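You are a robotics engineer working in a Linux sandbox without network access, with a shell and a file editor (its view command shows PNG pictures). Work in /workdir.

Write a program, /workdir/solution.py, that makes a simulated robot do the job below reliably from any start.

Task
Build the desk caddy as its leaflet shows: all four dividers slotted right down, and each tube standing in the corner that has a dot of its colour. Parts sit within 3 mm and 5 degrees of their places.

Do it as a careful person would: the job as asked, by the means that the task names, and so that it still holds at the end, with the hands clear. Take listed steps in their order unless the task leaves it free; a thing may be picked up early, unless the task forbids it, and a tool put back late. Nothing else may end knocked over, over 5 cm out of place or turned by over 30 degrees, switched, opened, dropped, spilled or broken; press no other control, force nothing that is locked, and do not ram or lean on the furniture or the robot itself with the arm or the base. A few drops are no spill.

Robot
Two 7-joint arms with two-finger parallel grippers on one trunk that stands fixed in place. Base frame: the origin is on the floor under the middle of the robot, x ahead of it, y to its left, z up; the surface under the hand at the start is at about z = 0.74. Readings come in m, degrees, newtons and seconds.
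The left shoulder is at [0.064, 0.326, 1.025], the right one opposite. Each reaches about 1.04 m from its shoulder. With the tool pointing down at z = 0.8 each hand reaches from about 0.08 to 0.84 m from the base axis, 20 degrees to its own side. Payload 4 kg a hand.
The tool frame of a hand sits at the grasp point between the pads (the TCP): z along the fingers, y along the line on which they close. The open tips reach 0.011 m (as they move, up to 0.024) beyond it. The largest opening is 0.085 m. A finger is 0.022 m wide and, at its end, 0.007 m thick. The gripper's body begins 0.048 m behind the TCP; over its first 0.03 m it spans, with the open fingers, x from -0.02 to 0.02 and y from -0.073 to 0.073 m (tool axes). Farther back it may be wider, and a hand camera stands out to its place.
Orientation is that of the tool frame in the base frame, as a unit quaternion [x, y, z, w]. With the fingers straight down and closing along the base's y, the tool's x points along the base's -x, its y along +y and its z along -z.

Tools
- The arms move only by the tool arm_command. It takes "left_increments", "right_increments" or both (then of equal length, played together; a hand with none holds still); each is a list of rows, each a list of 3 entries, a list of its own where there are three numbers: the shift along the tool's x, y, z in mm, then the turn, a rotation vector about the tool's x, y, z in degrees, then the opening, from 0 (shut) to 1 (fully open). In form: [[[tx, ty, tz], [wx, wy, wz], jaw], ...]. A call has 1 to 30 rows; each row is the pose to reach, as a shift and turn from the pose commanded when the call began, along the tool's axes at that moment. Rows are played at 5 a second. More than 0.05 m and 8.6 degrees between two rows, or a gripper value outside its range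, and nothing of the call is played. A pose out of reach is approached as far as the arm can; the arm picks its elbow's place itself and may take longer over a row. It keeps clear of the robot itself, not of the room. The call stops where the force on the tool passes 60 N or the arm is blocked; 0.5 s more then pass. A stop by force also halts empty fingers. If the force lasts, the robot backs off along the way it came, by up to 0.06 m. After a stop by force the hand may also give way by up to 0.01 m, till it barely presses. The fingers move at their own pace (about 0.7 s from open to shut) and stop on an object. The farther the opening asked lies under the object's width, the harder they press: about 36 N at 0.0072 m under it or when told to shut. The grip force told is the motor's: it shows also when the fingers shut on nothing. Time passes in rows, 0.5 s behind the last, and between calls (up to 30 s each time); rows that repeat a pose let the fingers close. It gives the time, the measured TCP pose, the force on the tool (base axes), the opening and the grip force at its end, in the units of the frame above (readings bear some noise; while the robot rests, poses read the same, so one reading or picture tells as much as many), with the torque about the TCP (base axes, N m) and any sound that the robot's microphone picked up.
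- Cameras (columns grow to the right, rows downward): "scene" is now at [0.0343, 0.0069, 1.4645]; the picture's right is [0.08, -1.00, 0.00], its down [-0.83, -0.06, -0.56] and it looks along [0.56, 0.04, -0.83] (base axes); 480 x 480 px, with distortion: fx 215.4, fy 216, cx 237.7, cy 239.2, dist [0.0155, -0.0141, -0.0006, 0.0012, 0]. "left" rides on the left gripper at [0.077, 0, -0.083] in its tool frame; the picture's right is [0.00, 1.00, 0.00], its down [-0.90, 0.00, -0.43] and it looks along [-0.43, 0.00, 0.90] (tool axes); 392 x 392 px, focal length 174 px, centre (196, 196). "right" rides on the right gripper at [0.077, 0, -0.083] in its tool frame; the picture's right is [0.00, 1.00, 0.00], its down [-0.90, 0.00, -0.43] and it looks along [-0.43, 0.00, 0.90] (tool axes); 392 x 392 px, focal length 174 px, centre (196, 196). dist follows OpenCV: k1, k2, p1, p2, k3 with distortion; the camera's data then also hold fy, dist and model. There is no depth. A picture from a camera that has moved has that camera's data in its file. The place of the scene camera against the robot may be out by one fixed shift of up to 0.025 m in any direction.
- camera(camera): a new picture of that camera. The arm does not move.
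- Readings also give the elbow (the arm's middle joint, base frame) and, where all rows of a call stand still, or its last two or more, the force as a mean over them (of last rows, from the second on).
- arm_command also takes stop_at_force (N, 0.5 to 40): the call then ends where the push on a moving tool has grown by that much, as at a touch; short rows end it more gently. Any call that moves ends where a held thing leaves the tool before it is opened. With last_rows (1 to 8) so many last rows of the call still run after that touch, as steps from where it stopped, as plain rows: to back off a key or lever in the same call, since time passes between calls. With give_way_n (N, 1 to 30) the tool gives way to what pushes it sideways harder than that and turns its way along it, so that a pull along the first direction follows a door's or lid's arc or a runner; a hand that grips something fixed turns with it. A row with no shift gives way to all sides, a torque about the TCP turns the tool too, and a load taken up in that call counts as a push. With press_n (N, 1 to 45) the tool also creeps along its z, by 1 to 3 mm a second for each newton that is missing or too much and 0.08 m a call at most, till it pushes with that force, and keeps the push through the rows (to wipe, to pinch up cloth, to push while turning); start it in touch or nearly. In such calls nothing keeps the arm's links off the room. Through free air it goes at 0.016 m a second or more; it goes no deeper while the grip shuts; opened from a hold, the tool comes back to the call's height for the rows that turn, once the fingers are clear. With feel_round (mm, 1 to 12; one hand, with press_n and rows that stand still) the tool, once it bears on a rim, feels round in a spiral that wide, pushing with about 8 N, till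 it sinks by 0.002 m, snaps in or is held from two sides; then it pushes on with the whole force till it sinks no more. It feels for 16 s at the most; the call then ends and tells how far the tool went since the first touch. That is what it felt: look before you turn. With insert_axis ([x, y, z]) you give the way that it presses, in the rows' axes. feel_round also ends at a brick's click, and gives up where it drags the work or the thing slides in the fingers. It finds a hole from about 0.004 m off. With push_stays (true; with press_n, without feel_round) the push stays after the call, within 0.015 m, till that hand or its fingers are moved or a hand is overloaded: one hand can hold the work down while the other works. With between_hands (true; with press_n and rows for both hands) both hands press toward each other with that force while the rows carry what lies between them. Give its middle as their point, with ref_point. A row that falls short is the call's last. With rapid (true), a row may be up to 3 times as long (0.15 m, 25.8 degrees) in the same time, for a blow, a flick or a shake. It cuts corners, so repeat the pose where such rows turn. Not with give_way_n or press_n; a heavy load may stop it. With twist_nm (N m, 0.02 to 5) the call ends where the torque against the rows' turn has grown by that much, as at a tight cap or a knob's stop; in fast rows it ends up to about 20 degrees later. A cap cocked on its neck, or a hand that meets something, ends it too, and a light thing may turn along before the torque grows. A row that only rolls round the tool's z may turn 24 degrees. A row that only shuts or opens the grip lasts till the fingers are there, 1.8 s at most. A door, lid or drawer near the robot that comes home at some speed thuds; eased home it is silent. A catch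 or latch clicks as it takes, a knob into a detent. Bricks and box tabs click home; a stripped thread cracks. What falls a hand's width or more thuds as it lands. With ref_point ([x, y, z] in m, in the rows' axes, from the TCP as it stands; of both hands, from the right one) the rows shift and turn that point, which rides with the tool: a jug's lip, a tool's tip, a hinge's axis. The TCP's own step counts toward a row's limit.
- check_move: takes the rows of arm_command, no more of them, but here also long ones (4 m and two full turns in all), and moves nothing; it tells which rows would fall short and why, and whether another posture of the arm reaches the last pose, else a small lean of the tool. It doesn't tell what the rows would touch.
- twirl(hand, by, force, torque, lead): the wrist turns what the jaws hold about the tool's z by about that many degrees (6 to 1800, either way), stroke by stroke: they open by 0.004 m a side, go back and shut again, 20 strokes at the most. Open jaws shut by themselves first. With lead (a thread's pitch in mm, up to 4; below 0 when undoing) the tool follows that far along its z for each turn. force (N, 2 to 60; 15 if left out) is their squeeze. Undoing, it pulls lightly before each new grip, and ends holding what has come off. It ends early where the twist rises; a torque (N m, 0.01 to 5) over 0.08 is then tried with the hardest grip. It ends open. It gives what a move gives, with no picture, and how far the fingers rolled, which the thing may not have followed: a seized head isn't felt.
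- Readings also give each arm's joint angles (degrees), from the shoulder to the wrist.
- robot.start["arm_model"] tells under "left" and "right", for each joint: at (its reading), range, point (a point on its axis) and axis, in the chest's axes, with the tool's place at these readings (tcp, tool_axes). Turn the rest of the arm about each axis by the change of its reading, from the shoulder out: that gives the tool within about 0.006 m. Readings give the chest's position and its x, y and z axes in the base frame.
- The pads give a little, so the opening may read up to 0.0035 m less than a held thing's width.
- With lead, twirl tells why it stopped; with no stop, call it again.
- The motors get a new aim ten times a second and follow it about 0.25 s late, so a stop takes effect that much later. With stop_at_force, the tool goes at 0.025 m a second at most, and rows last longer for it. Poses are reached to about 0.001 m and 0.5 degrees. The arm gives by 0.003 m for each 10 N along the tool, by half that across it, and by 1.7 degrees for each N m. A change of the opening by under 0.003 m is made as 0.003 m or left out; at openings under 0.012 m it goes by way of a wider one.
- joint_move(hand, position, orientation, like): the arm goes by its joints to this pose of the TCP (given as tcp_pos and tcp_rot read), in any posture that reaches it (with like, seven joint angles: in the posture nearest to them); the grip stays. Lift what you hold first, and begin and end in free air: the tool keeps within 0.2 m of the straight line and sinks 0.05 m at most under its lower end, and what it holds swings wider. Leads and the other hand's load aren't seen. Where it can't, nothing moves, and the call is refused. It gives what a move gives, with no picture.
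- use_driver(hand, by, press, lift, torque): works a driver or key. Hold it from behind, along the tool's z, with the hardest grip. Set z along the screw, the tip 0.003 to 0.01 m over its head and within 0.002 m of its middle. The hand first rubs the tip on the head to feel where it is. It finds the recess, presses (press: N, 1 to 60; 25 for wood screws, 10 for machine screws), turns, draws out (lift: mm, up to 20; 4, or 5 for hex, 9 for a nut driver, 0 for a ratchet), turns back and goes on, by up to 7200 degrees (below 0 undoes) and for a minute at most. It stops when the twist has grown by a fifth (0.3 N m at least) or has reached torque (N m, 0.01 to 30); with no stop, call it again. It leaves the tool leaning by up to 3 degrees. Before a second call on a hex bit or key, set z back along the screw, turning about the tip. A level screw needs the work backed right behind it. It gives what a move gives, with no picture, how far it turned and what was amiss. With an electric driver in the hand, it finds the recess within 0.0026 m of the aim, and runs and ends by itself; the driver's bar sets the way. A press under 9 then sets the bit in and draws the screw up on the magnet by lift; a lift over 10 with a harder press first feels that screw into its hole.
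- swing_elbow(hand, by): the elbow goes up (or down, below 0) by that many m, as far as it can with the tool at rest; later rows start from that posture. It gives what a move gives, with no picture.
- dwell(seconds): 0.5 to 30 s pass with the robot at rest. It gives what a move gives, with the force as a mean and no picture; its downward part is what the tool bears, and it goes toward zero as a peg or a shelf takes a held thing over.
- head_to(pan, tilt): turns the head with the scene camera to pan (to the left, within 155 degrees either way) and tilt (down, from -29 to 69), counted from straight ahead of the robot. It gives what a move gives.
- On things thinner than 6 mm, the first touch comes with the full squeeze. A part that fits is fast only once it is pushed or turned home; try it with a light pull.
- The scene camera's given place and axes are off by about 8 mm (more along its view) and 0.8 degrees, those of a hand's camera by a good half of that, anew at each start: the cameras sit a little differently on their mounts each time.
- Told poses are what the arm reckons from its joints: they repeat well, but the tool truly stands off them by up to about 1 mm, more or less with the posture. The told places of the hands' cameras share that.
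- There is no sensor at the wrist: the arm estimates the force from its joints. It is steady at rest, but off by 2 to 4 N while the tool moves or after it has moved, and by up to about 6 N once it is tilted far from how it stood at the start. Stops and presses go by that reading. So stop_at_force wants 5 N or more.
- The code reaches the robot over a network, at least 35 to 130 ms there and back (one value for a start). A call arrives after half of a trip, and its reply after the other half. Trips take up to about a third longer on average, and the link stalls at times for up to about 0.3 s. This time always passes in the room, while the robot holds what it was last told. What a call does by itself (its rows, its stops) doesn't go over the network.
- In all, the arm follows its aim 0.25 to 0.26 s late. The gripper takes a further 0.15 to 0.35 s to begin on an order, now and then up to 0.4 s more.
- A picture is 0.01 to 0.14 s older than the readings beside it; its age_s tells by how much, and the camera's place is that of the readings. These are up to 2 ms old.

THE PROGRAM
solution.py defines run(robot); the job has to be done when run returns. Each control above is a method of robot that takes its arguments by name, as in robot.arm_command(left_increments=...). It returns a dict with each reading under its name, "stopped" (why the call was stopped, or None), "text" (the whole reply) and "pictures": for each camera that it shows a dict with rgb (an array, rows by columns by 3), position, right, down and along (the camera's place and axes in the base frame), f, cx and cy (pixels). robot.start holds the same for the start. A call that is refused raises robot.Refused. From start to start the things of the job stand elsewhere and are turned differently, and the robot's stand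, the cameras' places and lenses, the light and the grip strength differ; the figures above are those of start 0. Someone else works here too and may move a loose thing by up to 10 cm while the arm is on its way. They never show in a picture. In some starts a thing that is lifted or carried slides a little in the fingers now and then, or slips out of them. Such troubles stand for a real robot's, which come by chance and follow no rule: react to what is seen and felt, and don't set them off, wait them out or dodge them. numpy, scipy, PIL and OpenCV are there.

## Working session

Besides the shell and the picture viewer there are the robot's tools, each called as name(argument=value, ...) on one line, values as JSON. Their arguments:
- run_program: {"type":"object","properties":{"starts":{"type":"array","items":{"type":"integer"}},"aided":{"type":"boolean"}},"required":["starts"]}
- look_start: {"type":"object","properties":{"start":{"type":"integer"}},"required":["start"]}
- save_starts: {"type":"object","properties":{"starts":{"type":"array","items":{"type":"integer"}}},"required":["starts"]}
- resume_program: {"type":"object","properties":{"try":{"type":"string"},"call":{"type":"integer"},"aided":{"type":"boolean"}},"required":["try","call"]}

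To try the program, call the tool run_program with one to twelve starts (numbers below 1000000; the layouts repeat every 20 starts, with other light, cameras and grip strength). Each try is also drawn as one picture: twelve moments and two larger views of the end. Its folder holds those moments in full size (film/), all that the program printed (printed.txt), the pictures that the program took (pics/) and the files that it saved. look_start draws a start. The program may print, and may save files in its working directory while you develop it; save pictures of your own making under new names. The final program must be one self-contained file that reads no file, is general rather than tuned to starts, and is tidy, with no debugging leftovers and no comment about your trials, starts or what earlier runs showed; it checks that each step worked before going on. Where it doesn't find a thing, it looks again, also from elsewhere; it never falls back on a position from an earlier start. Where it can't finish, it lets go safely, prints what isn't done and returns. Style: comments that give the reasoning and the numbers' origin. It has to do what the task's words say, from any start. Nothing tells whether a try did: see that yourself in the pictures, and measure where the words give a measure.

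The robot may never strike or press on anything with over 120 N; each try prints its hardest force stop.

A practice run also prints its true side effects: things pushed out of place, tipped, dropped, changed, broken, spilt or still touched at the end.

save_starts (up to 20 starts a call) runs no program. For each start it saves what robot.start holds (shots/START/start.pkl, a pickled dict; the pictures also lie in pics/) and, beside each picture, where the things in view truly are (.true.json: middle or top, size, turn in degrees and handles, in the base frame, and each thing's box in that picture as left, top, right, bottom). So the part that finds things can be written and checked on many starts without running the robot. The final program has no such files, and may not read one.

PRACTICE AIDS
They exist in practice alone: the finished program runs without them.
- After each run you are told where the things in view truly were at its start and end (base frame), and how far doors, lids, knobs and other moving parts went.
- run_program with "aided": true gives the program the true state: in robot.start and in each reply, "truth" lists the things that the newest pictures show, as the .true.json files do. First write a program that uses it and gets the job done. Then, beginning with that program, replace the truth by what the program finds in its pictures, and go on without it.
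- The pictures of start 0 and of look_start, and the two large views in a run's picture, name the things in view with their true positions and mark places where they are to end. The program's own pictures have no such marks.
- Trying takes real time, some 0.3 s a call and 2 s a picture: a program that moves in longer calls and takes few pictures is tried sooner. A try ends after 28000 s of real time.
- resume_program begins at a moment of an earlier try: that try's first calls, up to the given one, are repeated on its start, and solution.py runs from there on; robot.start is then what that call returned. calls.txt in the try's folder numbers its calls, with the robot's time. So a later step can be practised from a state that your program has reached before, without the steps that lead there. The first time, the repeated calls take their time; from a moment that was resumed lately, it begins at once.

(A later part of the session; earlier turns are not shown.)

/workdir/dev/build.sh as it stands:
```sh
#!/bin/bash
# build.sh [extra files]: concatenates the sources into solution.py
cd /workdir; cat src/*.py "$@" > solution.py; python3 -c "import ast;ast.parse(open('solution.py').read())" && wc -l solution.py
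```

```bash
cd /workdir; cat dev/hooks.py; echo ------; cat dev/off.py; echo ------; cat dev/ed.py; echo -----; cat dev/mont.py
```

```text
# ======================= development hooks (not in the final program) =======================
import builtins, pickle, time, traceback
np.set_printoptions(precision=2, suppress=True, linewidth=220)
_T0 = time.process_time()
_B = [None]
def log(*a): builtins.print('%5.0f %4.0f' % (_B[0].readings['time'] if _B[0] else 0, time.process_time() - _T0), *a, file=open('log.txt', 'a'))
def print(*a): log('>>>', *a); builtins.print(*a)
def show(p): return None if p is None else np.r_[p[:3, 3] * 1000, Rotation.from_matrix(p[:3, :3]).as_rotvec(degrees=True)].round(1)
def tshow(p):
    t, h = tilt_and_heading(p); return '%s h%.0f tilt(%.0f,%.0f)' % ((p[:3, 3] * 1000).round(1), h, t[0], t[1])
def state(b): return dict(things={t.name: t.pose for t in [b.mat, b.leaflet, b.shell, *b.parts]}, racks=[(r.boxes[0, 1, 0] > 0.08, r.pose) for r in b.racks], mounts=[a.mount for a in b.arms], last={p.name: v for p, v in b.missing.items()}, seated={p.name: v for p, v in b.seated.items()}, loads=[(a.load and a.load.name, a.hold, a.jaw) for a in b.arms], dots=b.dots, readings={k: v for k, v in b.readings.items() if k not in ('pictures',)}, truth=_TR)
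def pack(v): return dict(rgb=v.rgb.astype(np.uint8), told=v.told, focal=v.focal, middle=v.middle, anchor=v.anchor, arm=v.arm and v.arm.name, hands=[(round(h.boxes[5, 1, 1] * -2000), p) for h, p in v.hands], truth=getattr(v, 'truth', None))
_N = [0]; _TR = []
def dump(tag, b, views, **kw):
    _N[0] += 1
    pickle.dump(dict(state=state(b), views=[pack(v) for v in views], **kw), open(f'd{_N[0]:02d}_{tag}.pkl', 'wb')); return f'd{_N[0]:02d}'
def truth_of(part, pose, views):
    key = {'shell': 'caddy shell', 'long divider': 'long'}.get(part.name, part.name.split()[0])
    T = [t for v in views for t in getattr(v, 'truth', []) if t['name'].startswith(key)]
    if not T or pose is None: return ''
    c = pose[:3, 3] + (0.023 * Z if part.name == 'shell' else 0)
    t = min(T, key=lambda t: np.linalg.norm(t['centre'] - c))
    e = c - t['centre']; S = [t for v in views for t in getattr(v, 'truth', []) if t['name'].startswith('caddy shell')]
    rel = '' if not S else ' rel %s' % ((e - (_B[0].shell.place + 0.023 * Z - S[0]['centre'])) * 1000).round(1)
    return 'err %s%s yaw %s tilt %s (fit %.1f %.1f)' % ((e * 1000).round(1), rel, t['yaw'], t['tilt'], bearing(pose[:3, 0]), angle(pose[:3, 2], Z))
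def wrap(cls, name):
    def deco(f):
        old = getattr(cls, name)
        setattr(cls, name, lambda *a, **k: f(old, *a, **k))
    return deco
@wrap(Bench, '__init__')
def _(old, b, robot):
    old(b, robot); _B[0] = b
    cam = robot.camera
    class R:
        Refused = robot.Refused; start = robot.start
        def __getattr__(s, n): return getattr(robot, n)
        def camera(s, **k):
            r = cam(**k); _TR[:] = r.get('truth', []); return r
    b.robot = R()
@wrap(Arm, 'snap')
def _(old, a):
    v = old(a); v.truth = list(_TR); return v
@wrap(Bench, 'survey')
def _(old, b):
    old(b)
    log('survey', [np.r_[a.mount[:3] * 1000, a.mount[3:]].round(1) for a in b.arms], 'shell', show(b.shell.pose), 'missing', [p.name for p in b.missing])
@wrap(Bench, 'find_racks')
def _(old, b, views):
    dump('survey', b, views); old(b, views)
    for p in b.parts: log('  ', p.name, truth_of(p, p.pose, views) or show(p.pose))
@wrap(Bench, 'refit')
def _(old, b, part, views, *a):
    import sys
    who = sys._getframe(2).f_code.co_name
    d = dump(who, b, views, part=part.name) if who != 'check_others' and (who != 'inspect' or len(views) < 3 or part is b.parts[0]) else ''
    f = old(b, part, views, *a)
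    st = step_between(part.pose, f.pose)
    if who != 'check_others' or f.merit < 0.6: log('    refit', who, d, part.name, 'm %.2f n %d' % (f.merit, f.seen), np.r_[st[:3] * 1000, st[3:]].round(1), truth_of(part, f.pose, views))
    return f
for _n in ('search_card', 'search_tube'):
    @wrap(Bench, _n)
    def _(old, b, part, views):
        d = dump('search', b, views, part=part.name) if len(views) < 7 else ''
        f = old(b, part, views)
        log('    search', d, part.name, len(views), f and ('m %.2f n %d' % (f.merit, f.seen), show(f.pose), truth_of(part, f.pose, views)))
        return f
@wrap(Bench, 'track_shell')
def _(old, b, views):
    p = b.shell.pose
    try: r = old(b, views)
    except Setback: log('   shell lost', dump('shell', b, views)); raise
    if r: log('   shell moved', dump('shell', b, views), show(p), show(b.shell.pose), truth_of(b.shell, b.shell.pose, views))
    return r
@wrap(Job, 'plan')
def _(old, j, part, arms):
    try: r = old(j, part, arms)
    except Setback: log('   no plan', dump('plan', j.bench, [], part=part.name)); raise
    arm, grip, pose, action, drop = r
    log('PLAN', part.name, arm.name, 'pinch' * grip.pinch, 'cost %.1f' % grip.cost, tshow(pose @ grip.tool), action.__name__, tshow(drop))
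    return r
@wrap(Job, 'lower')
def _(old, j, arm, tool):
    m0 = (arm.pose - tool)[:2, 3] * 1000
    r = old(j, arm, tool)
    log('    lower', r, 'from', m0.round(1), 'to', ((arm.pose - tool)[:3, 3] * 1000).round(1), j.bench.readings[arm.name + '_ft_force'], j.bench.readings[arm.name + '_ft_torque'], 'q', np.round(j.bench.readings[arm.name + '_joint angles']))
    return r
@wrap(Job, 'shut_on')
def _(old, j, arm, part, grip):
    r = old(j, arm, part, grip)
    log('    shut', r, arm.width, j.bench.readings[arm.name + '_grasp_force'], j.bench.readings[arm.name + '_ft_force'])
    return r
@wrap(Arm, 'route')
def _(old, a, goal, turns):
    r = old(a, goal, turns)
    if r is None: log('   no route', a.name, tshow(a.aim), tshow(goal), dump('route', a.bench, [], goal=goal, arm=a.name))
    return r
@wrap(Arm, 'viewpoint')
def _(old, a, points, *b, **k):
    r = old(a, points, *b, **k)
    if r is None: log('   no viewpoint', a.name, points.mean(0), b[:3])
    return r
_run = run
def run(robot):
    try: _run(robot)
    except Exception: log(traceback.format_exc())
    log('end')
------
import sys,pickle,time,json,glob,numpy as np,cv2
exec(''.join(open(f).read() for f in sorted(glob.glob('/workdir/src/*.py'))))
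np.set_printoptions(precision=2,suppress=True,linewidth=220)
def show(p): return None if p is None else np.r_[p[:3, 3] * 1000, Rotation.from_matrix(p[:3, :3]).as_rotvec(degrees=True)].round(1)
def restore(f):
    d=pickle.load(open(f,'rb')); s=d['state']
    class R: start=s['readings']; Refused=KeyError
    b=Bench(R)
    for t in [b.mat,b.leaflet,b.shell,*b.parts]: t.pose=s['things'][t.name]
    for long,p in s['racks']:
        r=Rack(b.cards[3 if long else 0]); r.pose=p; b.racks.append(r)
    for a,m in zip(b.arms,s['mounts']): a.mount=m if m.ndim==1 else step_between(np.eye(4),m)
    b.missing={p:s['last'][p.name] for p in b.parts if p.name in s['last']}; b.dots=s['dots']
    b.named={p.name:p for p in b.parts}; b.seated={b.named[n]:v for n,v in s.get('seated',{}).items()}
    for a,(l,h,j) in zip(b.arms,s.get('loads',[])): a.load=b.named.get(l); a.hold=h; a.jaw=j
    V=[]
    for v in d['views']:
        w=View(dict(rgb=v['rgb'],position=v['told'][:3,3],right=v['told'][:3,0],down=v['told'][:3,1],along=v['told'][:3,2],f=v['focal'][0],fy=v['focal'][1],cx=v['middle'][0]+.5,cy=v['middle'][1]+.5),[(hand_shape(w),p) for w,p in v['hands']],{a.name:a for a in b.arms}.get(v['arm']))
        w.anchor=v['anchor']; w.truth=v.get('truth') or []; V.append(w)
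    return b,V,d
def draw(view,items,solids=(),sc=2,crop=None):
    im=cv2.resize(view.rgb.clip(0,255).astype(np.uint8),None,fx=sc,fy=sc,interpolation=cv2.INTER_CUBIC)
    for th,pose in items:
        if pose is None: continue
        try: e=view.find_edges(th,pose,1.5,[s for s in solids if s[0] is not th])
        except NotImplementedError:
            for p in view.pixels(moved(inverse(view.pose)@pose,th.corners)): cv2.circle(im,tuple(int(x) for x in np.clip((p+.5)*sc,-9999,9999)),2,(0,255,255),-1)
            continue
        if not e: continue
        px=view.pixels(moved(inverse(view.pose)@pose,e[0]))
        for p,f,c in zip(px,e[1],e[3]):
            ok=c>0.5 and np.linalg.norm(p-f)<1
            cv2.circle(im,tuple(int(x) for x in (p+.5)*sc),1,(0,255,0) if ok else (255,0,0),-1)
    if crop is not None:
        c,n=crop; p=view.pixels(moved(inverse(view.pose),c[None]))[0]*sc
        im=cv2.getRectSubPix(im,(n,n),(float(round(p[0])),float(round(p[1]))))
    return im[...,::-1]
def sheet(ims,n,out='/tmp/a.png'):
    ims=list(ims)
    while len(ims)%n: ims.append(np.zeros_like(ims[0]))
    cv2.imwrite(out,np.vstack([np.hstack(ims[i:i+n]) for i in range(0,len(ims),n)]))
------
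def edit(f):
    global s,F; F='/workdir/'+({'a':'src/a_geometry.py','b':'src/b_vision.py','c':'src/c_motion.py','d':'src/d_bench.py','e':'src/e_job.py','h':'dev/hooks.py'}.get(f,f)); s=open(F).read()
def sub(a,b):
    global s
    assert s.count(a)==1,(s.count(a),a); s=s.replace(a,b); open(F,'w').write(s)
def between(a,b,new):
    global s
    assert s.count(a)==1,(s.count(a),a)
    i=s.index(a); j=s.index(b,i) if b else len(s); s=s[:i]+new+s[j:]; open(F,'w').write(s)
-----
import sys, cv2, numpy as np
# usage: mont.py out scale cols files...
out=sys.argv[1]; sc=float(sys.argv[2]); n=int(sys.argv[3])
ims=[]
for f in sys.argv[4:]:
    i=cv2.imread(f); i=cv2.resize(i,(int(392*sc),int(392*sc*i.shape[0]/i.shape[1])),interpolation=cv2.INTER_CUBIC)
    cv2.putText(i,'/'.join(f.split('/')[-3:]).replace('runs/','').replace('/pics',''),(2,12),0,0.4,(0,255,255),1); ims.append(i)
while len(ims)%n: ims.append(np.zeros_like(ims[0]))
cv2.imwrite(out,np.vstack([np.hstack(ims[i:i+n]) for i in range(0,len(ims),n)]))
```

```bash
cd /workdir; dev/build.sh dev/hooks.py
```

```text
1996 solution.py
```

run_program(starts=[5,0], aided=true)

```text
start 5: the program ran to its end; ended at 462 s after 290 calls; force stops 0; side effects: caddy cross2 is still touched; picture: runs/012_start5/film.png
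truly, at the start (base frame, m): short divider middle [0.512, 0.354, 0.769], turned -90.0 degrees; short divider middle [0.452, 0.354, 0.769], turned -90.0 degrees; short divider middle [0.392, 0.354, 0.769], turned -90.0 degrees; long handle divider middle [0.585, 0.354, 0.805], turned -90.0 degrees; blue paper tube middle [0.603, -0.046, 0.804], turned 174.0 degrees; yellow paper tube middle [0.707, -0.184, 0.76], turned -88.0 degrees; green paper tube middle [0.424, -0.216, 0.789], turned -174.0 degrees; purple paper tube middle [0.483, -0.131, 0.789], turned -94.0 degrees; caddy shell middle [0.502, 0.094, 0.772], turned -90.0 degrees; desk caddy project board middle [0.462, 0.094, 0.752], turned -90.0 degrees; desk caddy leaflet middle [0.795, 0.11, 0.873], turned -82.0 degrees
truly, at the end (base frame, m): short divider middle [0.512, 0.354, 0.769], turned -90.0 degrees; short divider middle [0.452, 0.354, 0.769], turned -90.0 degrees; short divider middle [0.505, 0.047, 0.962], turned -177.0 degrees; long handle divider middle [0.585, 0.354, 0.805], turned -90.0 degrees; blue paper tube middle [0.603, -0.046, 0.804], turned 174.0 degrees; yellow paper tube middle [0.707, -0.184, 0.76], turned -88.0 degrees; green paper tube middle [0.424, -0.216, 0.789], turned -174.0 degrees; purple paper tube middle [0.483, -0.131, 0.789], turned -94.0 degrees; caddy shell middle [0.505, 0.094, 0.772], turned -90.0 degrees; desk caddy project board middle [0.462, 0.094, 0.752], turned -90.0 degrees; desk caddy leaflet middle [0.795, 0.11, 0.873], turned -82.0 degrees
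the short divider 1 has shifted in the left hand
Setback: the right hand finds no clear way
Setback: the right hand finds no clear way
Setback: the right hand finds no clear way
Setback: the right hand finds no clear way
Setback: the right hand finds no clear way
Setback: the right hand finds no clear way
Setback: the right hand finds no clear way
Setback: the right hand finds no clear way
Setback: the right hand finds no clear way
Setback: the right hand finds no clear way
Setback: the right hand finds no clear way
Setback: the right hand finds no clear way
Setback: the right hand finds no clear way
Setback: the right hand finds no clear way
Setback: the right hand finds no clear way
Setback: the right hand finds no clear way
Setback: the right hand finds no clear way
Setback: the right hand finds no clear way
Setback: the right hand finds no clear way
Setback: the right hand finds no clear way
Setback: the right hand finds no clear way
Setback: the right hand finds no clear way
Setback: the right hand finds no clear way
Setback: the right hand finds no clear way
Setback: the right hand finds no clear way
Setback: the right hand finds no clear way
Setback: the right hand finds no clear way
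Setback: the right hand finds no clear way
Setback: the right hand finds no clear way
Setback: the right hand finds no clear way
Setback: the right hand finds no clear way
Setback: the right hand finds no clear way
Setback: the right hand finds no clear way
Setback: the right hand finds no clear way
Setback: the right hand finds no clear way
Setback: the right hand finds no clear way
Setback: the right hand finds no clear way
Setback: the right hand finds no clear way
Setback: the right hand finds no clear way
Setback: the right hand finds no clear way
Setback: the right hand finds no clear way
Setback: the right hand finds no clear way
Setback: the right hand finds no clear way
Setback: the right hand finds no clear way
Setback: the right hand finds no clear way
Setback: the right hand finds no clear way
Setback: the right hand finds no clear way
Setback: the right hand finds no clear way
Setback: the right hand finds no clear way
Setback: the right hand finds no clear way
Setback: the right hand finds no clear way
Setback: the right hand finds no clear way
Setback: the right hand finds no clear way
Setback: the right hand finds no clear way
Setback: the right hand finds no clear way
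Setback: the right hand finds no clear way
Setback: the right hand finds no clear way

start 0: the program ran to its end; ended at 2633 s after 2174 calls; force stops 0; side effects: caddy handle is still touched; picture: runs/012_start0/film.png
truly, at the start (base frame, m): short divider middle [0.612, 0.354, 0.769], turned -90.0 degrees; short divider middle [0.552, 0.354, 0.769], turned -90.0 degrees; short divider middle [0.492, 0.354, 0.769], turned -90.0 degrees; long handle divider middle [0.685, 0.354, 0.805], turned -90.0 degrees; blue paper tube middle [0.688, -0.069, 0.804], turned 122.0 degrees; yellow paper tube middle [0.668, -0.37, 0.761], turned -3.0 degrees; green paper tube middle [0.582, -0.244, 0.789], turned -132.0 degrees; purple paper tube middle [0.512, -0.115, 0.789], turned 24.0 degrees; desk caddy project board middle [0.562, 0.094, 0.752], turned -90.0 degrees; caddy shell middle [0.602, 0.094, 0.772], turned -90.0 degrees
truly, at the end (base frame, m): short divider middle [0.605, 0.112, 0.773], turned 178.0 degrees; short divider middle [0.603, 0.037, 0.772], turned 178.0 degrees; short divider middle [0.594, -0.002, 0.776], turned -5.0 degrees; long handle divider middle [0.603, 0.058, 0.95], turned -92.0 degrees; blue paper tube middle [0.688, -0.069, 0.804], turned 122.0 degrees; yellow paper tube middle [0.668, -0.37, 0.761], turned -3.0 degrees; green paper tube middle [0.582, -0.244, 0.789], turned -132.0 degrees; purple paper tube middle [0.512, -0.115, 0.789], turned 24.0 degrees; caddy shell middle [0.604, 0.064, 0.772], turned -92.0 degrees; desk caddy project board middle [0.562, 0.094, 0.752], turned -90.0 degrees; desk caddy leaflet middle [0.878, 0.144, 0.873], turned -82.0 degrees
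etback: the long divider doesn't go into its place
Setback: the long divider doesn't go into its place
Setback: the long divider doesn't go into its place
Setback: the long divider doesn't go into its place
Setback: the long divider doesn't go into its place
Setback: the long divider doesn't go into its place
Setback: the long divider doesn't go into its place
Setback: the long divider doesn't go into its place
Setback: the long divider doesn't go into its place
Setback: the long divider has shifted in the left hand
Setback: the right hand finds no clear way
Setback: the right hand finds no clear way
Setback: the right hand finds no clear way
Setback: the right hand finds no clear way
Setback: the right hand finds no clear way
Setback: the right hand finds no clear way
Setback: the right hand finds no clear way
Setback: the right hand finds no clear way
Setback: the right hand finds no clear way
Setback: the right hand finds no clear way
Setback: the right hand finds no clear way
Setback: the right hand finds no clear way
Setback: the right hand finds no clear way
Setback: the right hand finds no clear way
Setback: the right hand finds no clear way
Setback: the right hand finds no clear way
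Setback: the right hand finds no clear way
Setback: the right hand finds no clear way
Setback: the right hand finds no clear way
Setback: the right hand finds no clear way
Setback: the right hand finds no clear way
Setback: the right hand finds no clear way
Setback: the right hand finds no clear way
Setback: the right hand finds no clear way
Setback: the right hand finds no clear way
Setback: the right hand finds no clear way
Setback: the right hand finds no clear way
Setback: the right hand finds no clear way
Setback: the right hand finds no clear way
Setback: the right hand finds no clear way
Setback: the right hand finds no clear way
Setback: the right hand finds no clear way
Setback: the right hand finds no clear way
Setback: the right hand finds no clear way
Setback: the right hand finds no clear way
Setback: the right hand finds no clear way
Setback: the right hand finds no clear way
Setback: the right hand finds no clear way
Setback: the right hand finds no clear way
Setback: the right hand finds no clear way
Setback: the right hand finds no clear way
Setback: the right hand finds no clear way
Setback: the right hand finds no clear way
Setback: the right hand finds no clear way
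Setback: the right hand finds no clear way
Setback: the right hand finds no clear way
```

```bash
cd /workdir; head -45 runs/012_start5/log.txt | cut -c1-260; echo; head -100 runs/012_start0/log.txt | cut -c1-260
```

```text
  105    7     search  yellow tube 10 ('m 0.84 n 246', array([ 706.5, -183.5,  760. ,   -1.8,   91.4,    1.9]), 'err [-0.5  0.5 -0. ] rel [-0.1  0.8 -0. ] yaw -88.0 tilt 90 (fit 178.3 91.4)')
  105    9     search  blue tube 10 ('m 0.88 n 369', array([602.5, -46.2, 804.4,  -0.1,  -0.3,  -0. ]), 'err [-0.5 -0.2  0.4] rel [-0.1  0.1  0.4] yaw 174.0 tilt 0 (fit 0.0 0.3)')
  105   10     search  purple tube 10 ('m 0.79 n 249', array([ 483. , -131.2,  789.2,    0.6,    0.4,  179.5]), 'err [-0.  -0.2  0.2] rel [0.3 0.1 0.2] yaw -94.0 tilt 0 (fit 179.5 0.5)')
  105   11     search  green tube 10 ('m 0.80 n 190', array([ 424.1, -216.3,  789.3,    0.2,   -0.2,  154.6]), 'err [ 0.1 -0.3  0.3] rel [0.5 0.  0.3] yaw -174.0 tilt 0 (fit 154.6 0.2)')
  105   13    short divider 1 err [-0.4 -0.3 -0.2] rel [ 0.   0.1 -0.2] yaw -90.0 tilt 0 (fit 90.1 0.9)
  105   13    short divider 2 err [ 0.1 -0.2  0.1] rel [0.4 0.1 0.1] yaw -90.0 tilt 0 (fit 90.5 0.6)
  105   13    short divider 3 err [-0.5 -0.1  0.5] rel [-0.1  0.2  0.5] yaw -90.0 tilt 0 (fit 90.0 0.3)
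  105   13    long divider err [-0.2 -0.5  0. ] rel [ 0.2 -0.2  0. ] yaw -90.0 tilt 2 (fit 90.0 1.8)
  105   13    yellow tube err [-0.5  0.5 -0. ] rel [-0.1  0.8 -0. ] yaw -88.0 tilt 90 (fit 178.3 91.4)
  105   13    blue tube err [-0.5 -0.2  0.4] rel [-0.1  0.1  0.4] yaw 174.0 tilt 0 (fit 0.0 0.3)
  105   13    purple tube err [-0.  -0.2  0.2] rel [0.3 0.1 0.2] yaw -94.0 tilt 0 (fit 179.5 0.5)
  105   13    green tube err [ 0.1 -0.3  0.3] rel [0.5 0.  0.3] yaw -174.0 tilt 0 (fit 154.6 0.2)
  105   13 survey [array([ 0.5,  1.4,  1.7, -0.3,  0.4, -0.2]), array([ 1.1,  1.9, -0.1, -0.1, -0.3,  0. ])] shell [501.6  93.7 749.    0.    0.    0. ] missing []
  105   13 PLAN short divider 1 left  cost 0.0 [392.  353.8 793.3] h90 tilt(-0,1) insert [501.7  45.3 797.5] h0 tilt(0,0)
  105   15    no viewpoint right [0.5  0.05 0.82] (np.float64(-89.95181420194788), 55, 0.2)
  119   15     refit fetch d02 short divider 1 m 0.90 n 72 [-0.1  0.4 -0.4  0.3 -0.  -0.2] err [-0.8 -0.3 -0.5] rel [-0.4 -0.  -0.5] yaw -90.0 tilt 0 (fit 89.9 1.2)
  124   15     shut True 0.0033 21.8 [-0.3, -0.5, 1.1]
  135   15     refit line_up d03 short divider 1 m 0.80 n 79 [-3.3 -0.  -0.5  0.   0.7 -0.1] err [-3.9 -0.3 -1.7] rel [-3.5  0.  -1.7] yaw -180.0 tilt 0 (fit 0.1 0.5)
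  138   16     refit line_up d04 short divider 1 m 0.78 n 80 [-2.1 -0.3 -0.2  0.1  0.4  0.1] err [-6.7 -0.3 -1.5] rel [-6.3 -0.  -1.5] yaw -180.0 tilt 1 (fit 0.2 0.4)
  146   16     lower False from [0.  0.6] to [ 0.3  0.2 38.2] [1.0, -0.7, -0.5] [-0.03, 0.2, -0.03] q [ 35.  41.   5.  88.  -4.  50. -30.]
  149   16     refit line_up d05 short divider 1 m 0.76 n 80 [-1.3  0.1 -0.3  0.1  0.  -0. ] err [-7.4 -0.7 -1.8] rel [-7.  -0.4 -1.8] yaw -180.0 tilt 6 (fit 0.3 0.4)
  161   16     lower False from [-0.2 -0. ] to [-0.9 -0.  18.5] [-0.4, -3.0, 3.3] [0.12, 0.0, 0.07] q [ 35.  43.   4.  89.  -4.  47. -29.]
  166   17     refit line_up d06 short divider 1 m 0.80 n 73 [  0.3  -0.4 -12.7  -0.1  -7.   -0.6] err [ -8.1  -0.9 -15. ] rel [ -5.8   0.4 -15. ] yaw -180.0 tilt 31 (fit -0.5 7.1)
  170   17     refit line_up d07 short divider 1 m 0.79 n 73 [-0.  -0.   0.6  0.1 -0.4 -0.1] err [-10.1  -0.3 -13.5] rel [ -7.8   1.  -13.5] yaw -179.0 tilt 23 (fit 0.3 0.4)
  183   17     lower False from [0.6 0.3] to [-0.  -0.4  8.5] [0.1, -0.2, 3.4] [0.05, 0.04, -0.07] q [ 32.  47.   3.  79.  -6.  59. -27.]
  188   17     refit line_up d08 short divider 1 m 0.77 n 62 [ -2.6   0.4 -10.4  -0.2   6.9  -0.2] err [-12.6  -0.1 -24.1] rel [ -9.2   0.2 -24.1] yaw -179.0 tilt 32 (fit -0.2 6.5)
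  192   18     refit line_up d09 short divider 1 m 0.80 n 71 [ -0.1   0.2 -11.1   0.   -0.2  -0. ] err [-10.6   0.6 -36.2] rel [ -7.2   0.9 -36.2] yaw -179.0 tilt 38 (fit -0.2 0.3)
  196   18     refit line_up d10 short divider 1 m 0.76 n 59 [-0.1  0.   0.4  0.2 -0.3 -0.1] err [-10.1   0.6 -35.8] rel [ -6.7   0.9 -35.8] yaw -179.0 tilt 39 (fit -0.2 0.5)
  203   18     lower False from [ 0.2 -0.1] to [ 0.  -0.1 -8.5] [0.6, -0.3, 1.1] [0.04, 0.07, -0.02] q [ 34.  43.   4.  86.  -4.  50. -30.]
  209   18     refit line_up d11 short divider 1 m 0.80 n 58 [  0.2  -0.3 -11.7  -0.1  -0.1  -0.1] err [-10.3  -0.1 -47.1] rel [ -6.9   0.2 -47.1] yaw -178.0 tilt 38 (fit 0.1 0.3)
  213   19     refit line_up d12 short divider 1 m 0.76 n 74 [0.4 0.1 0.7 0.  0.1 0.1] err [-10.    0.1 -46. ] rel [ -6.6   0.4 -46. ] yaw -178.0 tilt 38 (fit 0.2 0.6)
  222   19     lower False from [-0.   0.2] to [-0.4 -0.7 -8.3] [0.5, 0.1, 1.7] [-0.12, 0.02, -0.01] q [ 35.  42.   4.  86.  -3.  52. -31.]
  227   19     refit line_up d13 short divider 1 m 0.82 n 72 [ 0.4 -0.   0.8  0.2  0.1  0.5] err [ -9.   -0.4 -45.9] rel [ -5.7  -0.  -45.9] yaw -179.0 tilt 39 (fit 0.5 0.3)
  235   19     lower False from [0.1 0.1] to [ 0.  -0.2 -7.8] [0.3, -1.6, 1.3] [0.29, 0.01, -0.06] q [ 34.  42.   4.  86.  -4.  52. -30.]
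  238   19 >>> Setback: the short divider 1 doesn't go into its place
  247   20     refit line_up d14 short divider 1 m 0.54 n 186 [  9.7   0.2 -16.7   1.4  -2.8  -0.8] err [  0.3   0.1 -62.6] rel [  3.7   0.4 -62.6] yaw -179.0 tilt 39 (fit -1.0 3.2)
  251   21     refit line_up d15 short divider 1 m 0.45 n 174 [ 4.   0.6  4.4  1.5 -1.3  0.3] err [  1.7  -1.1 -58.1] rel [  5.1  -0.8 -58.1] yaw -177.0 tilt 36 (fit 0.5 1.9)
  251   21 >>> Setback: the short divider 1 has shifted in the left hand
  257   24    no route right [501.6 -28.7 949.9] h-90 tilt(40,0) [623.9   1.7 909.2] h120 tilt(35,20) d16
  257   24 >>> Setback: the right hand finds no clear way
  261   26    no route right [501.6 -28.7 949.9] h-90 tilt(40,0) [623.9   1.7 909.2] h120 tilt(35,20) d17
  261   26 >>> Setback: the right hand finds no clear way
  265   29    no route right [501.6 -28.7 949.9] h-90 tilt(40,0) [623.9   1.7 909.2] h120 tilt(35,20) d18
  265   29 >>> Setback: the right hand finds no clear way
  269   32    no route right [501.6 -28.7 949.9] h-90 tilt(40,0) [623.9   1.7 909.2] h120 tilt(35,20) d19

  101    7     search  yellow tube 10 ('m 0.90 n 198', array([ 668.4, -371. ,  762. ,  -52.6,   87.1,   85.6]), 'err [ 0.4 -1.   1. ] rel [-0.8 -0.   1. ] yaw -3.0 tilt 90 (fit 175.2 89.1)')
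  101    8     search  blue tube 10 ('m 0.88 n 320', array([689.1, -70. , 804. ,  -0.1,   0. ,  -0. ]), 'err [ 1.1 -1.   0. ] rel [ 0. -0.  0.] yaw 122.0 tilt 0 (fit -0.0 0.1)')
  101    9     search  purple tube 10 ('m 0.80 n 274', array([ 512.8, -116.2,  789.3,   -0.1,   -0. ,    0. ]), 'err [ 0.8 -1.2  0.3] rel [-0.4 -0.3  0.3] yaw 24.0 tilt 0 (fit 0.0 0.1)')
  101   11     search  green tube 10 ('m 0.81 n 185', array([ 582.8, -245.4,  789.8,   -0.2,   -0.3,   -0. ]), 'err [ 0.8 -1.4  0.8] rel [-0.3 -0.4  0.8] yaw -132.0 tilt 0 (fit 0.0 0.4)')
  101   14    short divider 1 err [ 1.1  0.3 -0.1] rel [-0.1  1.3 -0.1] yaw -90.0 tilt 0 (fit 89.9 1.0)
  101   14    short divider 2 err [1.1 0.3 0.2] rel [-0.1  1.2  0.2] yaw -90.0 tilt 0 (fit 90.2 0.8)
  101   14    short divider 3 err [1.2 0.2 0.5] rel [0.1 1.2 0.5] yaw -90.0 tilt 0 (fit 89.9 0.8)
  101   14    long divider err [ 1.6 -0.1 -0.2] rel [ 0.4  0.8 -0.2] yaw -90.0 tilt 2 (fit 89.8 2.0)
  101   14    yellow tube err [ 0.4 -1.   1. ] rel [-0.8 -0.   1. ] yaw -3.0 tilt 90 (fit 175.2 89.1)
  101   14    blue tube err [ 1.1 -1.   0. ] rel [ 0. -0.  0.] yaw 122.0 tilt 0 (fit -0.0 0.1)
  101   14    purple tube err [ 0.8 -1.2  0.3] rel [-0.4 -0.3  0.3] yaw 24.0 tilt 0 (fit 0.0 0.1)
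  101   14    green tube err [ 0.8 -1.4  0.8] rel [-0.3 -0.4  0.8] yaw -132.0 tilt 0 (fit 0.0 0.4)
  101   14 survey [array([-1.2,  0.2,  6.3,  0.3, -0. , -0. ]), array([-2.7,  1.8, 10.8, -0.1,  0.3,  0.2])] shell [603.1  93.  749.    0.    0.   -0. ] missing []
  101   14 PLAN short divider 1 left  cost 0.0 [493.5 354.4 793.4] h90 tilt(-0,1) insert [603.1  44.6 797.5] h-0 tilt(0,0)
  101   17    no viewpoint right [0.6  0.04 0.82] (np.float64(-90.02414654596639), 55, 0.2)
  118   17     refit fetch d02 short divider 1 m 0.85 n 72 [-0.   0.8 -0.1 -0.1 -0.1 -0.1] err [ 0.3  0.3 -0.2] rel [-0.9  1.3 -0.2] yaw -90.0 tilt 0 (fit 89.8 0.9)
  123   17     shut True 0.0037 31.6 [1.2, 0.8, 1.0]
  134   17     refit line_up d03 short divider 1 m 0.79 n 80 [-2.9 -0.6 -1.   0.5  0.1 -0.1] err [-2.8 -0.8 -2.3] rel [-3.9  0.2 -2.3] yaw 180.0 tilt 0 (fit -0.2 0.3)
  141   17     lower False from [ 0.7 -0.4] to [ 0.4  0.1 39.5] [0.5, 1.4, 3.9] [-0.21, 0.08, 0.03] q [ 34.  52.  14.  65. -12.  64. -20.]
  144   17     refit line_up d04 short divider 1 m 0.83 n 79 [-3.  -0.1 -0.8 -0.5  0.4 -0. ] err [-5.8 -0.3 -2.9] rel [-7.   0.7 -2.9] yaw -180.0 tilt 1 (fit -0.0 0.4)
  147   17     refit line_up d05 short divider 1 m 0.82 n 79 [-1.9 -0.3 -0.7 -0.2  0.4  0.1] err [-7.6 -1.1 -3.5] rel [-8.7 -0.1 -3.5] yaw -180.0 tilt 1 (fit 0.1 0.6)
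  153   18     lower False from [ 0.1 -0.2] to [ 0.   0.2 37.4] [1.2, 0.3, 3.1] [-0.32, 0.07, -0.04] q [ 34.  52.  14.  64. -11.  64. -20.]
  156   18     refit line_up d06 short divider 1 m 0.85 n 79 [-1.5  0.2 -0.7 -0.1  0.3  0.1] err [-9.4 -1.  -3.8] rel [-10.6  -0.1  -3.8] yaw 180.0 tilt 2 (fit -0.1 0.3)
  164   18     lower False from [0.5 0.6] to [ 0.4  0.5 36.7] [0.4, 0.5, 3.8] [-0.37, 0.12, 0.17] q [ 34.  52.  14.  64. -11.  64. -20.]
  167   18     refit line_up d07 short divider 1 m 0.83 n 79 [-1.2  0.  -0.4  0.1  0.2 -0.1] err [-9.9 -0.4 -3.9] rel [-11.    0.6  -3.9] yaw 180.0 tilt 2 (fit -0.1 0.3)
  172   18     lower False from [0.  0.3] to [ 0.5  0.2 35.9] [0.8, 1.4, 2.5] [-0.21, 0.0, -0.02] q [ 34.  52.  14.  64. -11.  64. -21.]
  176   18     refit line_up d08 short divider 1 m 0.83 n 78 [-0.7  0.2 -0.5 -0.1  0.1 -0. ] err [-11.3  -0.7  -4.6] rel [-12.4   0.2  -4.6] yaw -180.0 tilt 2 (fit -0.0 0.3)
  182   18     lower False from [-0.1  0.2] to [ 0.2 -0.2 35.4] [2.0, -0.3, 2.6] [-0.08, 0.11, 0.06] q [ 34.  52.  13.  64. -11.  63. -21.]
  185   18     refit line_up d09 short divider 1 m 0.85 n 83 [-0.6  0.2 -0.2 -0.1  0.2 -0.1] err [-11.9  -0.2  -4.8] rel [-13.    0.7  -4.8] yaw -180.0 tilt 3 (fit 0.1 0.1)
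  193   18     lower False from [ 0.5 -0.3] to [ 0.4  0.6 35.1] [1.1, 0.8, 2.6] [-0.22, 0.13, 0.12] q [ 34.  52.  13.  64. -10.  64. -21.]
  194   18 >>> Setback: the short divider 1 doesn't go into its place
  197   19     refit line_up d10 short divider 1 m 0.85 n 82 [-0.2 -0.  -0.3  0.   0.1 -0. ] err [-11.5  -0.5  -6.1] rel [-11.7   0.5  -6.1] yaw 180.0 tilt 3 (fit -0.4 0.4)
  203   19     lower False from [-0.1 -0.1] to [-0.1  0.4 34.5] [1.7, -0.7, 3.1] [0.05, 0.12, 0.12] q [ 34.  52.  13.  65. -10.  63. -22.]
  207   19     refit line_up d11 short divider 1 m 0.83 n 78 [-0.4  0.  -0.3  0.2  0.  -0. ] err [-11.5  -0.3  -5.5] rel [-11.6  -0.4  -5.5] yaw -180.0 tilt 3 (fit 0.2 0.2)
  219   19     lower False from [-0.6  0.8] to [-1.1  0.2 18.4] [-0.4, 0.0, 4.1] [-0.24, 0.11, 0.09] q [ 34.  53.  12.  66. -10.  60. -22.]
  223   19     refit line_up d12 short divider 1 m 0.80 n 81 [  0.5   0.3 -13.3   0.1  -7.1  -0.1] err [-12.8   0.4 -18.7] rel [-10.9   0.4 -18.7] yaw -179.0 tilt 27 (fit 0.3 7.4)
  227   20     refit line_up d13 short divider 1 m 0.81 n 77 [ 2.5 -0.2 -0.6  0.2 -6.9 -0.2] err [-11.9   0.3 -18.1] rel [-10.    0.3 -18.1] yaw 180.0 tilt 20 (fit -0.5 6.8)
  230   20     refit line_up d14 short divider 1 m 0.79 n 82 [ 1.5  0.   1.1 -0.2  0.3  0.2] err [-12.4   0.5 -15.5] rel [-10.6   0.4 -15.5] yaw -180.0 tilt 12 (fit -0.0 0.6)
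  242   20     lower False from [-0.2  0.2] to [-0.2 -0.8  6.9] [-0.8, 0.5, 4.1] [-0.35, 0.08, 0.06] q [ 27.  65.  10.  39. -13.  87. -21.]
  247   20    shell moved d15 [603.1  93.  749.    0.    0.   -0. ] [606.8  92.7 749.    0.    0.    1.3] err [0.8 0.7 0. ] rel [0. 0. 0.] yaw -89.0 tilt 0 (fit 1.3 0.0)
  247   20     refit line_up d16 short divider 1 m 0.63 n 72 [ 1.5 -0.3  0.6 -0.3 -0.1  0.7] err [-11.2   0.2 -15.3] rel [-12.1  -0.5 -15.3] yaw -180.0 tilt 32 (fit 0.8 0.2)
  260   20     lower False from [-0.4  0. ] to [0.6 0.3 6.9] [-1.1, 1.9, 3.8] [-0.2, -0.12, 0.21] q [ 27.  66.   9.  38. -12.  88. -22.]
  265   21     refit line_up d17 short divider 1 m 0.71 n 78 [  3.4   1.7 -12.5   1.7  -7.   -0.7] err [ -8.9   1.8 -27.6] rel [ -8.7   1.1 -27.6] yaw -180.0 tilt 33 (fit 0.5 7.3)
  269   21     refit line_up d18 short divider 1 m 0.67 n 87 [ 0.5 -0.4 -5.4  1.5  0.9  1.1] err [-11.6   0.1 -31.6] rel [-11.4  -0.6 -31.6] yaw -178.0 tilt 26 (fit 2.3 1.6)
  273   22     refit line_up d19 short divider 1 m 0.62 n 96 [ 5.2 -0.1 -0.6  0.4 -6.4  0.5] err [ -6.2  -0.7 -32.4] rel [ -6.1  -1.4 -32.4] yaw -178.0 tilt 26 (fit 1.7 6.1)
  274   22 >>> Setback: the left hand was held up: out of reach
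  282   24    no viewpoint right [0.61 0.04 0.82] (np.float64(-88.68415855113044), 55, 0.2)
  297   24     refit line_up d20 short divider 1 m 0.64 n 72 [-4.8  0.3  7.5 -0.5  6.9 -1.3] err [ 15.3   1.5 -24.3] rel [ 15.4   0.8 -24.3] yaw 1.0 tilt 21 (fit 179.9 6.9)
  300   25     refit line_up d21 short divider 1 m 0.71 n 82 [ 4.6 -0.4 -1.5 -0.8 -6.8 -0.5] err [  7.3   1.2 -27.2] rel [  7.5   0.5 -27.2] yaw 3.0 tilt 27 (fit -179.3 6.9)
  304   25     refit line_up d22 short divider 1 m 0.66 n 84 [-0.   0.3  0.6 -0.1  0.2 -0.3] err [ 10.9   0.6 -25.9] rel [ 11.1  -0.1 -25.9] yaw 3.0 tilt 21 (fit -179.0 0.2)
  316   25     lower False from [ 0.2 -0.4] to [ 1.8 -0.5 -1.6] [1.5, 2.6, 9.4] [-0.28, 0.42, 0.04] q [ 29.  44. -12.  93.  48.  34. 103.]
  322   26     refit line_up d23 short divider 1 m 0.72 n 82 [ 2.8 -0.6  7.  -0.9 -8.5  0. ] err [  7.9   1.9 -18.5] rel [  6.    0.2 -18.5] yaw 3.0 tilt 28 (fit -178.7 8.5)
  325   26     refit line_up d24 short divider 1 m 0.80 n 71 [-1.  -0.   8.3 -0.7 -1.7 -0.1] err [12.3  1.3 -8.7] rel [10.4 -0.5 -8.7] yaw 3.0 tilt 20 (fit -178.8 2.0)
  329   26     refit line_up d25 short divider 1 m 0.78 n 61 [ 0.1  0.3  0.9  0.  -0.6  0.2] err [11.8  1.1 -8.1] rel [10.  -0.6 -8.1] yaw 3.0 tilt 18 (fit -178.2 0.6)
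  341   26     lower False from [0.8 0.4] to [ 0.1 -0.2 12.3] [2.7, 0.7, 3.7] [-0.33, 0.31, -0.11] q [ 48.  43.  12. 105.  70.  16.  70.]
  346   26    shell moved d26 [606.8  92.7 749.    0.    0.    1.3] [603.4  89.9 749.    0.    0.    0. ] err [ 1.4 -0.1  0. ] rel [0. 0. 0.] yaw -90.0 tilt 0 (fit 0.0 0.0)
  346   27     refit line_up d27 short divider 1 m 0.73 n 71 [-2.   0.1 -3.9 -0.7  6.9  1.6] err [ 14.8   0.6 -12.7] rel [ 13.4   0.8 -12.7] yaw 2.0 tilt 32 (fit -177.0 7.1)
  349   27     refit line_up d28 short divider 1 m 0.69 n 72 [ 1.7  0.2  0.5  0.3 -8.2  1.1] err [ 11.2  -0.  -13.5] rel [  9.8   0.1 -13.5] yaw -1.0 tilt 39 (fit -179.1 8.4)
  353   28     refit line_up d29 short divider 1 m 0.65 n 60 [-0.2  0.1  0.3  0.1 -0.6 -0. ] err [ 12.9  -0.  -12.3] rel [ 11.6   0.1 -12.3] yaw -2.0 tilt 31 (fit 180.0 0.9)
  365   28     lower False from [-0.2 -0.2] to [ 0.5  0.7 10. ] [3.7, 1.3, 4.8] [-0.46, 0.53, -0.28] q [ 62.  46.  33. 110.  73.   1.  65.]
  369   28     refit line_up d30 short divider 1 m 0.70 n 52 [ 2.2 -0.8  4.2 -0.6 -7.4  0.2] err [11.2  0.1 -8.2] rel [ 7.9 -0.8 -8.2] yaw -2.0 tilt 34 (fit -179.7 7.7)
  374   28     refit line_up d31 short divider 1 m 0.72 n 53 [ 0.1 -0.3 -0.1  0.3 -0.3  0.2] err [12.5  0.3 -6.6] rel [ 9.2 -0.6 -6.6] yaw -2.0 tilt 27 (fit -179.8 0.4)
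  386   29     lower False from [0.1 0.2] to [ 0.3  0.1 13.9] [2.4, 2.6, 4.0] [-0.29, 0.31, -0.41] q [ 82.  64.  64. 115.  58. -22.  64.]
  390   29     refit line_up d32 short divider 1 m 0.71 n 60 [  2.3   0.4 -13.8  -0.2  -6.9  -0.5] err [  9.8  -0.  -20.5] rel [  4.5  -0.9 -20.5] yaw -2.0 tilt 31 (fit 179.6 7.1)
  394   29    shell moved d33 [603.4  89.9 749.    0.    0.    0. ] [598.9  88.6 749.    0.    0.   -1. ] err [ 0.9 -0.4  0. ] rel [0. 0. 0.] yaw -91.0 tilt 0 (fit -1.0 0.0)
  394   29     refit line_up d34 short divider 1 m 0.60 n 67 [ -2.3   1.  -10.9  -0.9   7.1  -2.1] err [ 15.   -0.7 -30. ] rel [ 14.1  -0.3 -30. ] yaw -2.0 tilt 24 (fit 177.6 7.0)
  398   30     refit line_up d35 short divider 1 m 0.56 n 60 [-4.1 -1.  10.1 -1.6  5.9  0.7] err [ 14.8  -0.1 -21.1] rel [ 14.    0.3 -21.1] yaw -1.0 tilt 32 (fit 179.4 5.8)
  402   30     refit line_up d36 short divider 1 m 0.61 n 77 [-0.3  0.2  1.   1.3 -0.5  0.6] err [ 12.6  -1.1 -21.9] rel [ 11.7  -0.7 -21.9] yaw -3.0 tilt 37 (fit 179.3 1.3)
  412   30     lower True from [ 0.3 -0.1] to [0.7 0.3 1.4] [1.8, 0.9, 1.5] [-0.3, 0.38, -0.19] q [ 73.  52.  50. 112.  70. -12.  60.]
  417   30     refit inspect d37 short divider 1 m 0.68 n 74 [ 0.1  0.   0.8 -0.6 -0.1 -0.6] err [ 14.5  -0.7 -20.8] rel [ 13.6  -0.3 -20.8] yaw -2.0 tilt 36 (fit 178.6 0.5)
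  417   31 PLAN short divider 2 left  cost 0.0 [553.4 354.3 793.7] h90 tilt(0,1) insert [598.9  88.6 797.5] h-1 tilt(0,0)
  417   32    no viewpoint right [0.6  0.09 0.82] (np.float64(-91.04821596166092), 55, 0.2)
  430   32     refit fetch d38 short divider 2 m 0.84 n 72 [ 0.1  0.5  0.1  0.1 -0.  -0.5] err [0.6 0.3 0.3] rel [-0.3  0.7  0.3] yaw -90.0 tilt 0 (fit 89.7 0.9)
  434   32     shut True 0.0032 31.4 [1.2, 0.8, -0.1]
  443   32     refit line_up d39 short divider 2 m 0.85 n 82 [-3.8 -0.4 -0.9 -0.3  0.4 -0. ] err [-3.  -0.6 -0.7] rel [-3.9 -0.2 -0.7] yaw 179.0 tilt 0 (fit -1.0 0.3)
  446   33     refit line_up d40 short divider 2 m 0.84 n 78 [-2.7 -0.1 -0.9  0.   0.5 -0. ] err [-6.2 -0.4 -1.7] rel [-7.  -0.  -1.7] yaw 179.0 tilt 1 (fit -1.0 0.5)
  449   33     refit line_up d41 short divider 2 m 0.84 n 79 [-1.8  0.1 -0.8  0.1  0.4  0.1] err [-7.6  0.6 -2.6] rel [-8.4  1.  -2.6] yaw 179.0 tilt 1 (fit -0.9 0.5)
  454   33     lower False from [-0.1  0.2] to [-0.  -0.1 37.9] [-0.2, 0.7, 0.9] [-0.18, -0.09, 0.07] q [ 30.  49.  11.  71.  -9.  60. -17.]
  458   33     refit line_up d42 short divider 2 m 0.81 n 79 [-1.2  0.1 -0.7  0.1  0.5 -0.1] err [-8.5  0.4 -3.6] rel [-9.4  0.8 -3.6] yaw 179.0 tilt 2 (fit -1.4 0.6)
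  465   33     lower False from [ 0.8 -0.1] to [ 0.5 -0.4 36.5] [-0.1, 0.2, 3.2] [-0.13, 0.07, 0.04] q [ 30.  49.  11.  72.  -9.  59. -17.]
  468   33     refit line_up d43 short divider 2 m 0.80 n 83 [-0.9  0.4 -0.5  0.1  0.3  0.2] err [-9.2  0.8 -4.5] rel [-10.1   1.2  -4.5] yaw 179.0 tilt 3 (fit -0.7 0.1)
  475   33     lower False from [0.2 0.2] to [-0.1  0.  36. ] [1.7, 0.7, 3.2] [-0.27, -0.08, 0.03] q [ 30.  49.  11.  72.  -9.  58. -17.]
  478   33     refit line_up d44 short divider 2 m 0.83 n 77 [-0.6 -0.2 -0.4  0.1  0.3 -0.1] err [-10.2   0.3  -4.8] rel [-10.1   0.7  -4.8] yaw 179.0 tilt 3 (fit -1.2 0.4)
  486   33     lower False from [ 0.5 -0.6] to [ 1.3 -0.1 35.5] [1.6, 0.6, 3.2] [-0.41, 0.12, 0.1] q [ 30.  49.  11.  72.  -8.  58. -17.]
  489   34     refit line_up d45 short divider 2 m 0.83 n 84 [-0.4  0.2 -0.4 -0.   0.4  0.1] err [-11.1   0.6  -5.4] rel [-11.    0.   -5.4] yaw 179.0 tilt 3 (fit -1.1 0.7)
  500   34     lower False from [ 0.  -0.3] to [-0.6 -0.5 19.3] [0.1, 0.8, 4.1] [-0.45, 0.07, 0.09] q [ 30.  49.  10.  74.  -8.  54. -17.]
  505   34    shell moved d46 [598.9  88.6 749.    0.    0.   -1. ] [602.6  88.8 749.    0.    0.   -1.2] err [ 0.6 -0.2  0. ] rel [0. 0. 0.] yaw -91.0 tilt 0 (fit -1.2 0.0)
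  505   34     refit line_up d47 short divider 2 m 0.80 n 72 [  0.5  -0.5 -13.1   0.1  -7.3   0.3] err [-11.2   0.5 -19.1] rel [-11.8   0.7 -19.1] yaw 179.0 tilt 26 (fit -0.7 7.7)
  509   35     refit line_up d48 short divider 2 m 0.74 n 84 [  0.2  -0.  -10.8  -0.1  -0.1   0.2] err [-13.7   0.5 -28.1] rel [-14.3   0.8 -28.1] yaw 179.0 tilt 18 (fit -1.0 0.1)
  512   35     refit line_up d49 short divider 2 m 0.73 n 73 [ 0.4 -0.1  0.7  0.  -0.2 -0.1] err [-12.6   0.5 -27.2] rel [-13.2   0.8 -27.2] yaw 179.0 tilt 18 (fit -1.2 0.3)
  523   35     lower False from [0.  0.2] to [ 1.1  0.1 -2.4] [-0.8, 2.1, 11.9] [-0.29, -0.12, 0.2] q [ 26.  55.   9.  60.  -9.  69. -16.]
  526   35 >>> Setback: the short divider 2 doesn't go into its place
  534   36     refit line_up d50 short divider 2 m 0.73 n 177 [ 0.9  0.4  1.2 -0.5 -0.  -0.7] err [-12.7   1.  -25.8] rel [-12.3   1.3 -25.8] yaw 179.0 tilt 29 (fit -1.7 0.5)
  544   36     lower False from [-0.1  0. ] to [ 2.1  0.2 -1.5] [-0.1, 1.8, 9.2] [-0.18, -0.15, 0.16] q [ 27.  55.   9.  61.  -9.  68. -17.]
  549   37     refit line_up d51 short divider 2 m 0.76 n 173 [-3.7  0.2 -9.2  0.3  6.6  0.4] err [-16.    1.3 -34.7] rel [-15.6   0.5 -34.7] yaw 179.0 tilt 30 (fit -0.9 6.2)
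  553   38     refit line_up d52 short divider 2 m 0.74 n 177 [-0.  -0.2  0.8  0.6 -0.3  0.4] err [-12.    0.9 -35.6] rel [-11.6   0.1 -35.6] yaw 178.0 tilt 36 (fit -0.8 0.8)
  561   38     lower False from [-0.2  0.1] to [-0.9  0.2 -9. ] [-0.4, 1.2, 0.4] [-0.24, 0.0, 0.16] q [ 28.  50.   9.  70.  -8.  58. -17.]
  566   38     refit line_up d53 short divider 2 m 0.77 n 191 [ 0.3  0.2  1.2 -0.1 -0.2 -0.1] err [-11.6   0.1 -34.8] rel [-11.2  -0.6 -34.8] yaw 179.0 tilt 36 (fit -1.0 0.3)
  576   38     lower False from [0.4 0.3] to [ 0.1  0.6 -8.2] [1.2, 1.5, 0.7] [-0.28, 0.27, 0.22] q [ 28.  51.   8.  70.  -8.  59. -17.]
  582   39     refit line_up d54 short divider 2 m 0.74 n 167 [-0.2  0.2  0.8 -0.1 -0.4  0.1] err [-12.    1.  -33.6] rel [-11.6   0.2 -33.6] yaw 179.0 tilt 36 (fit -0.9 0.4)
```

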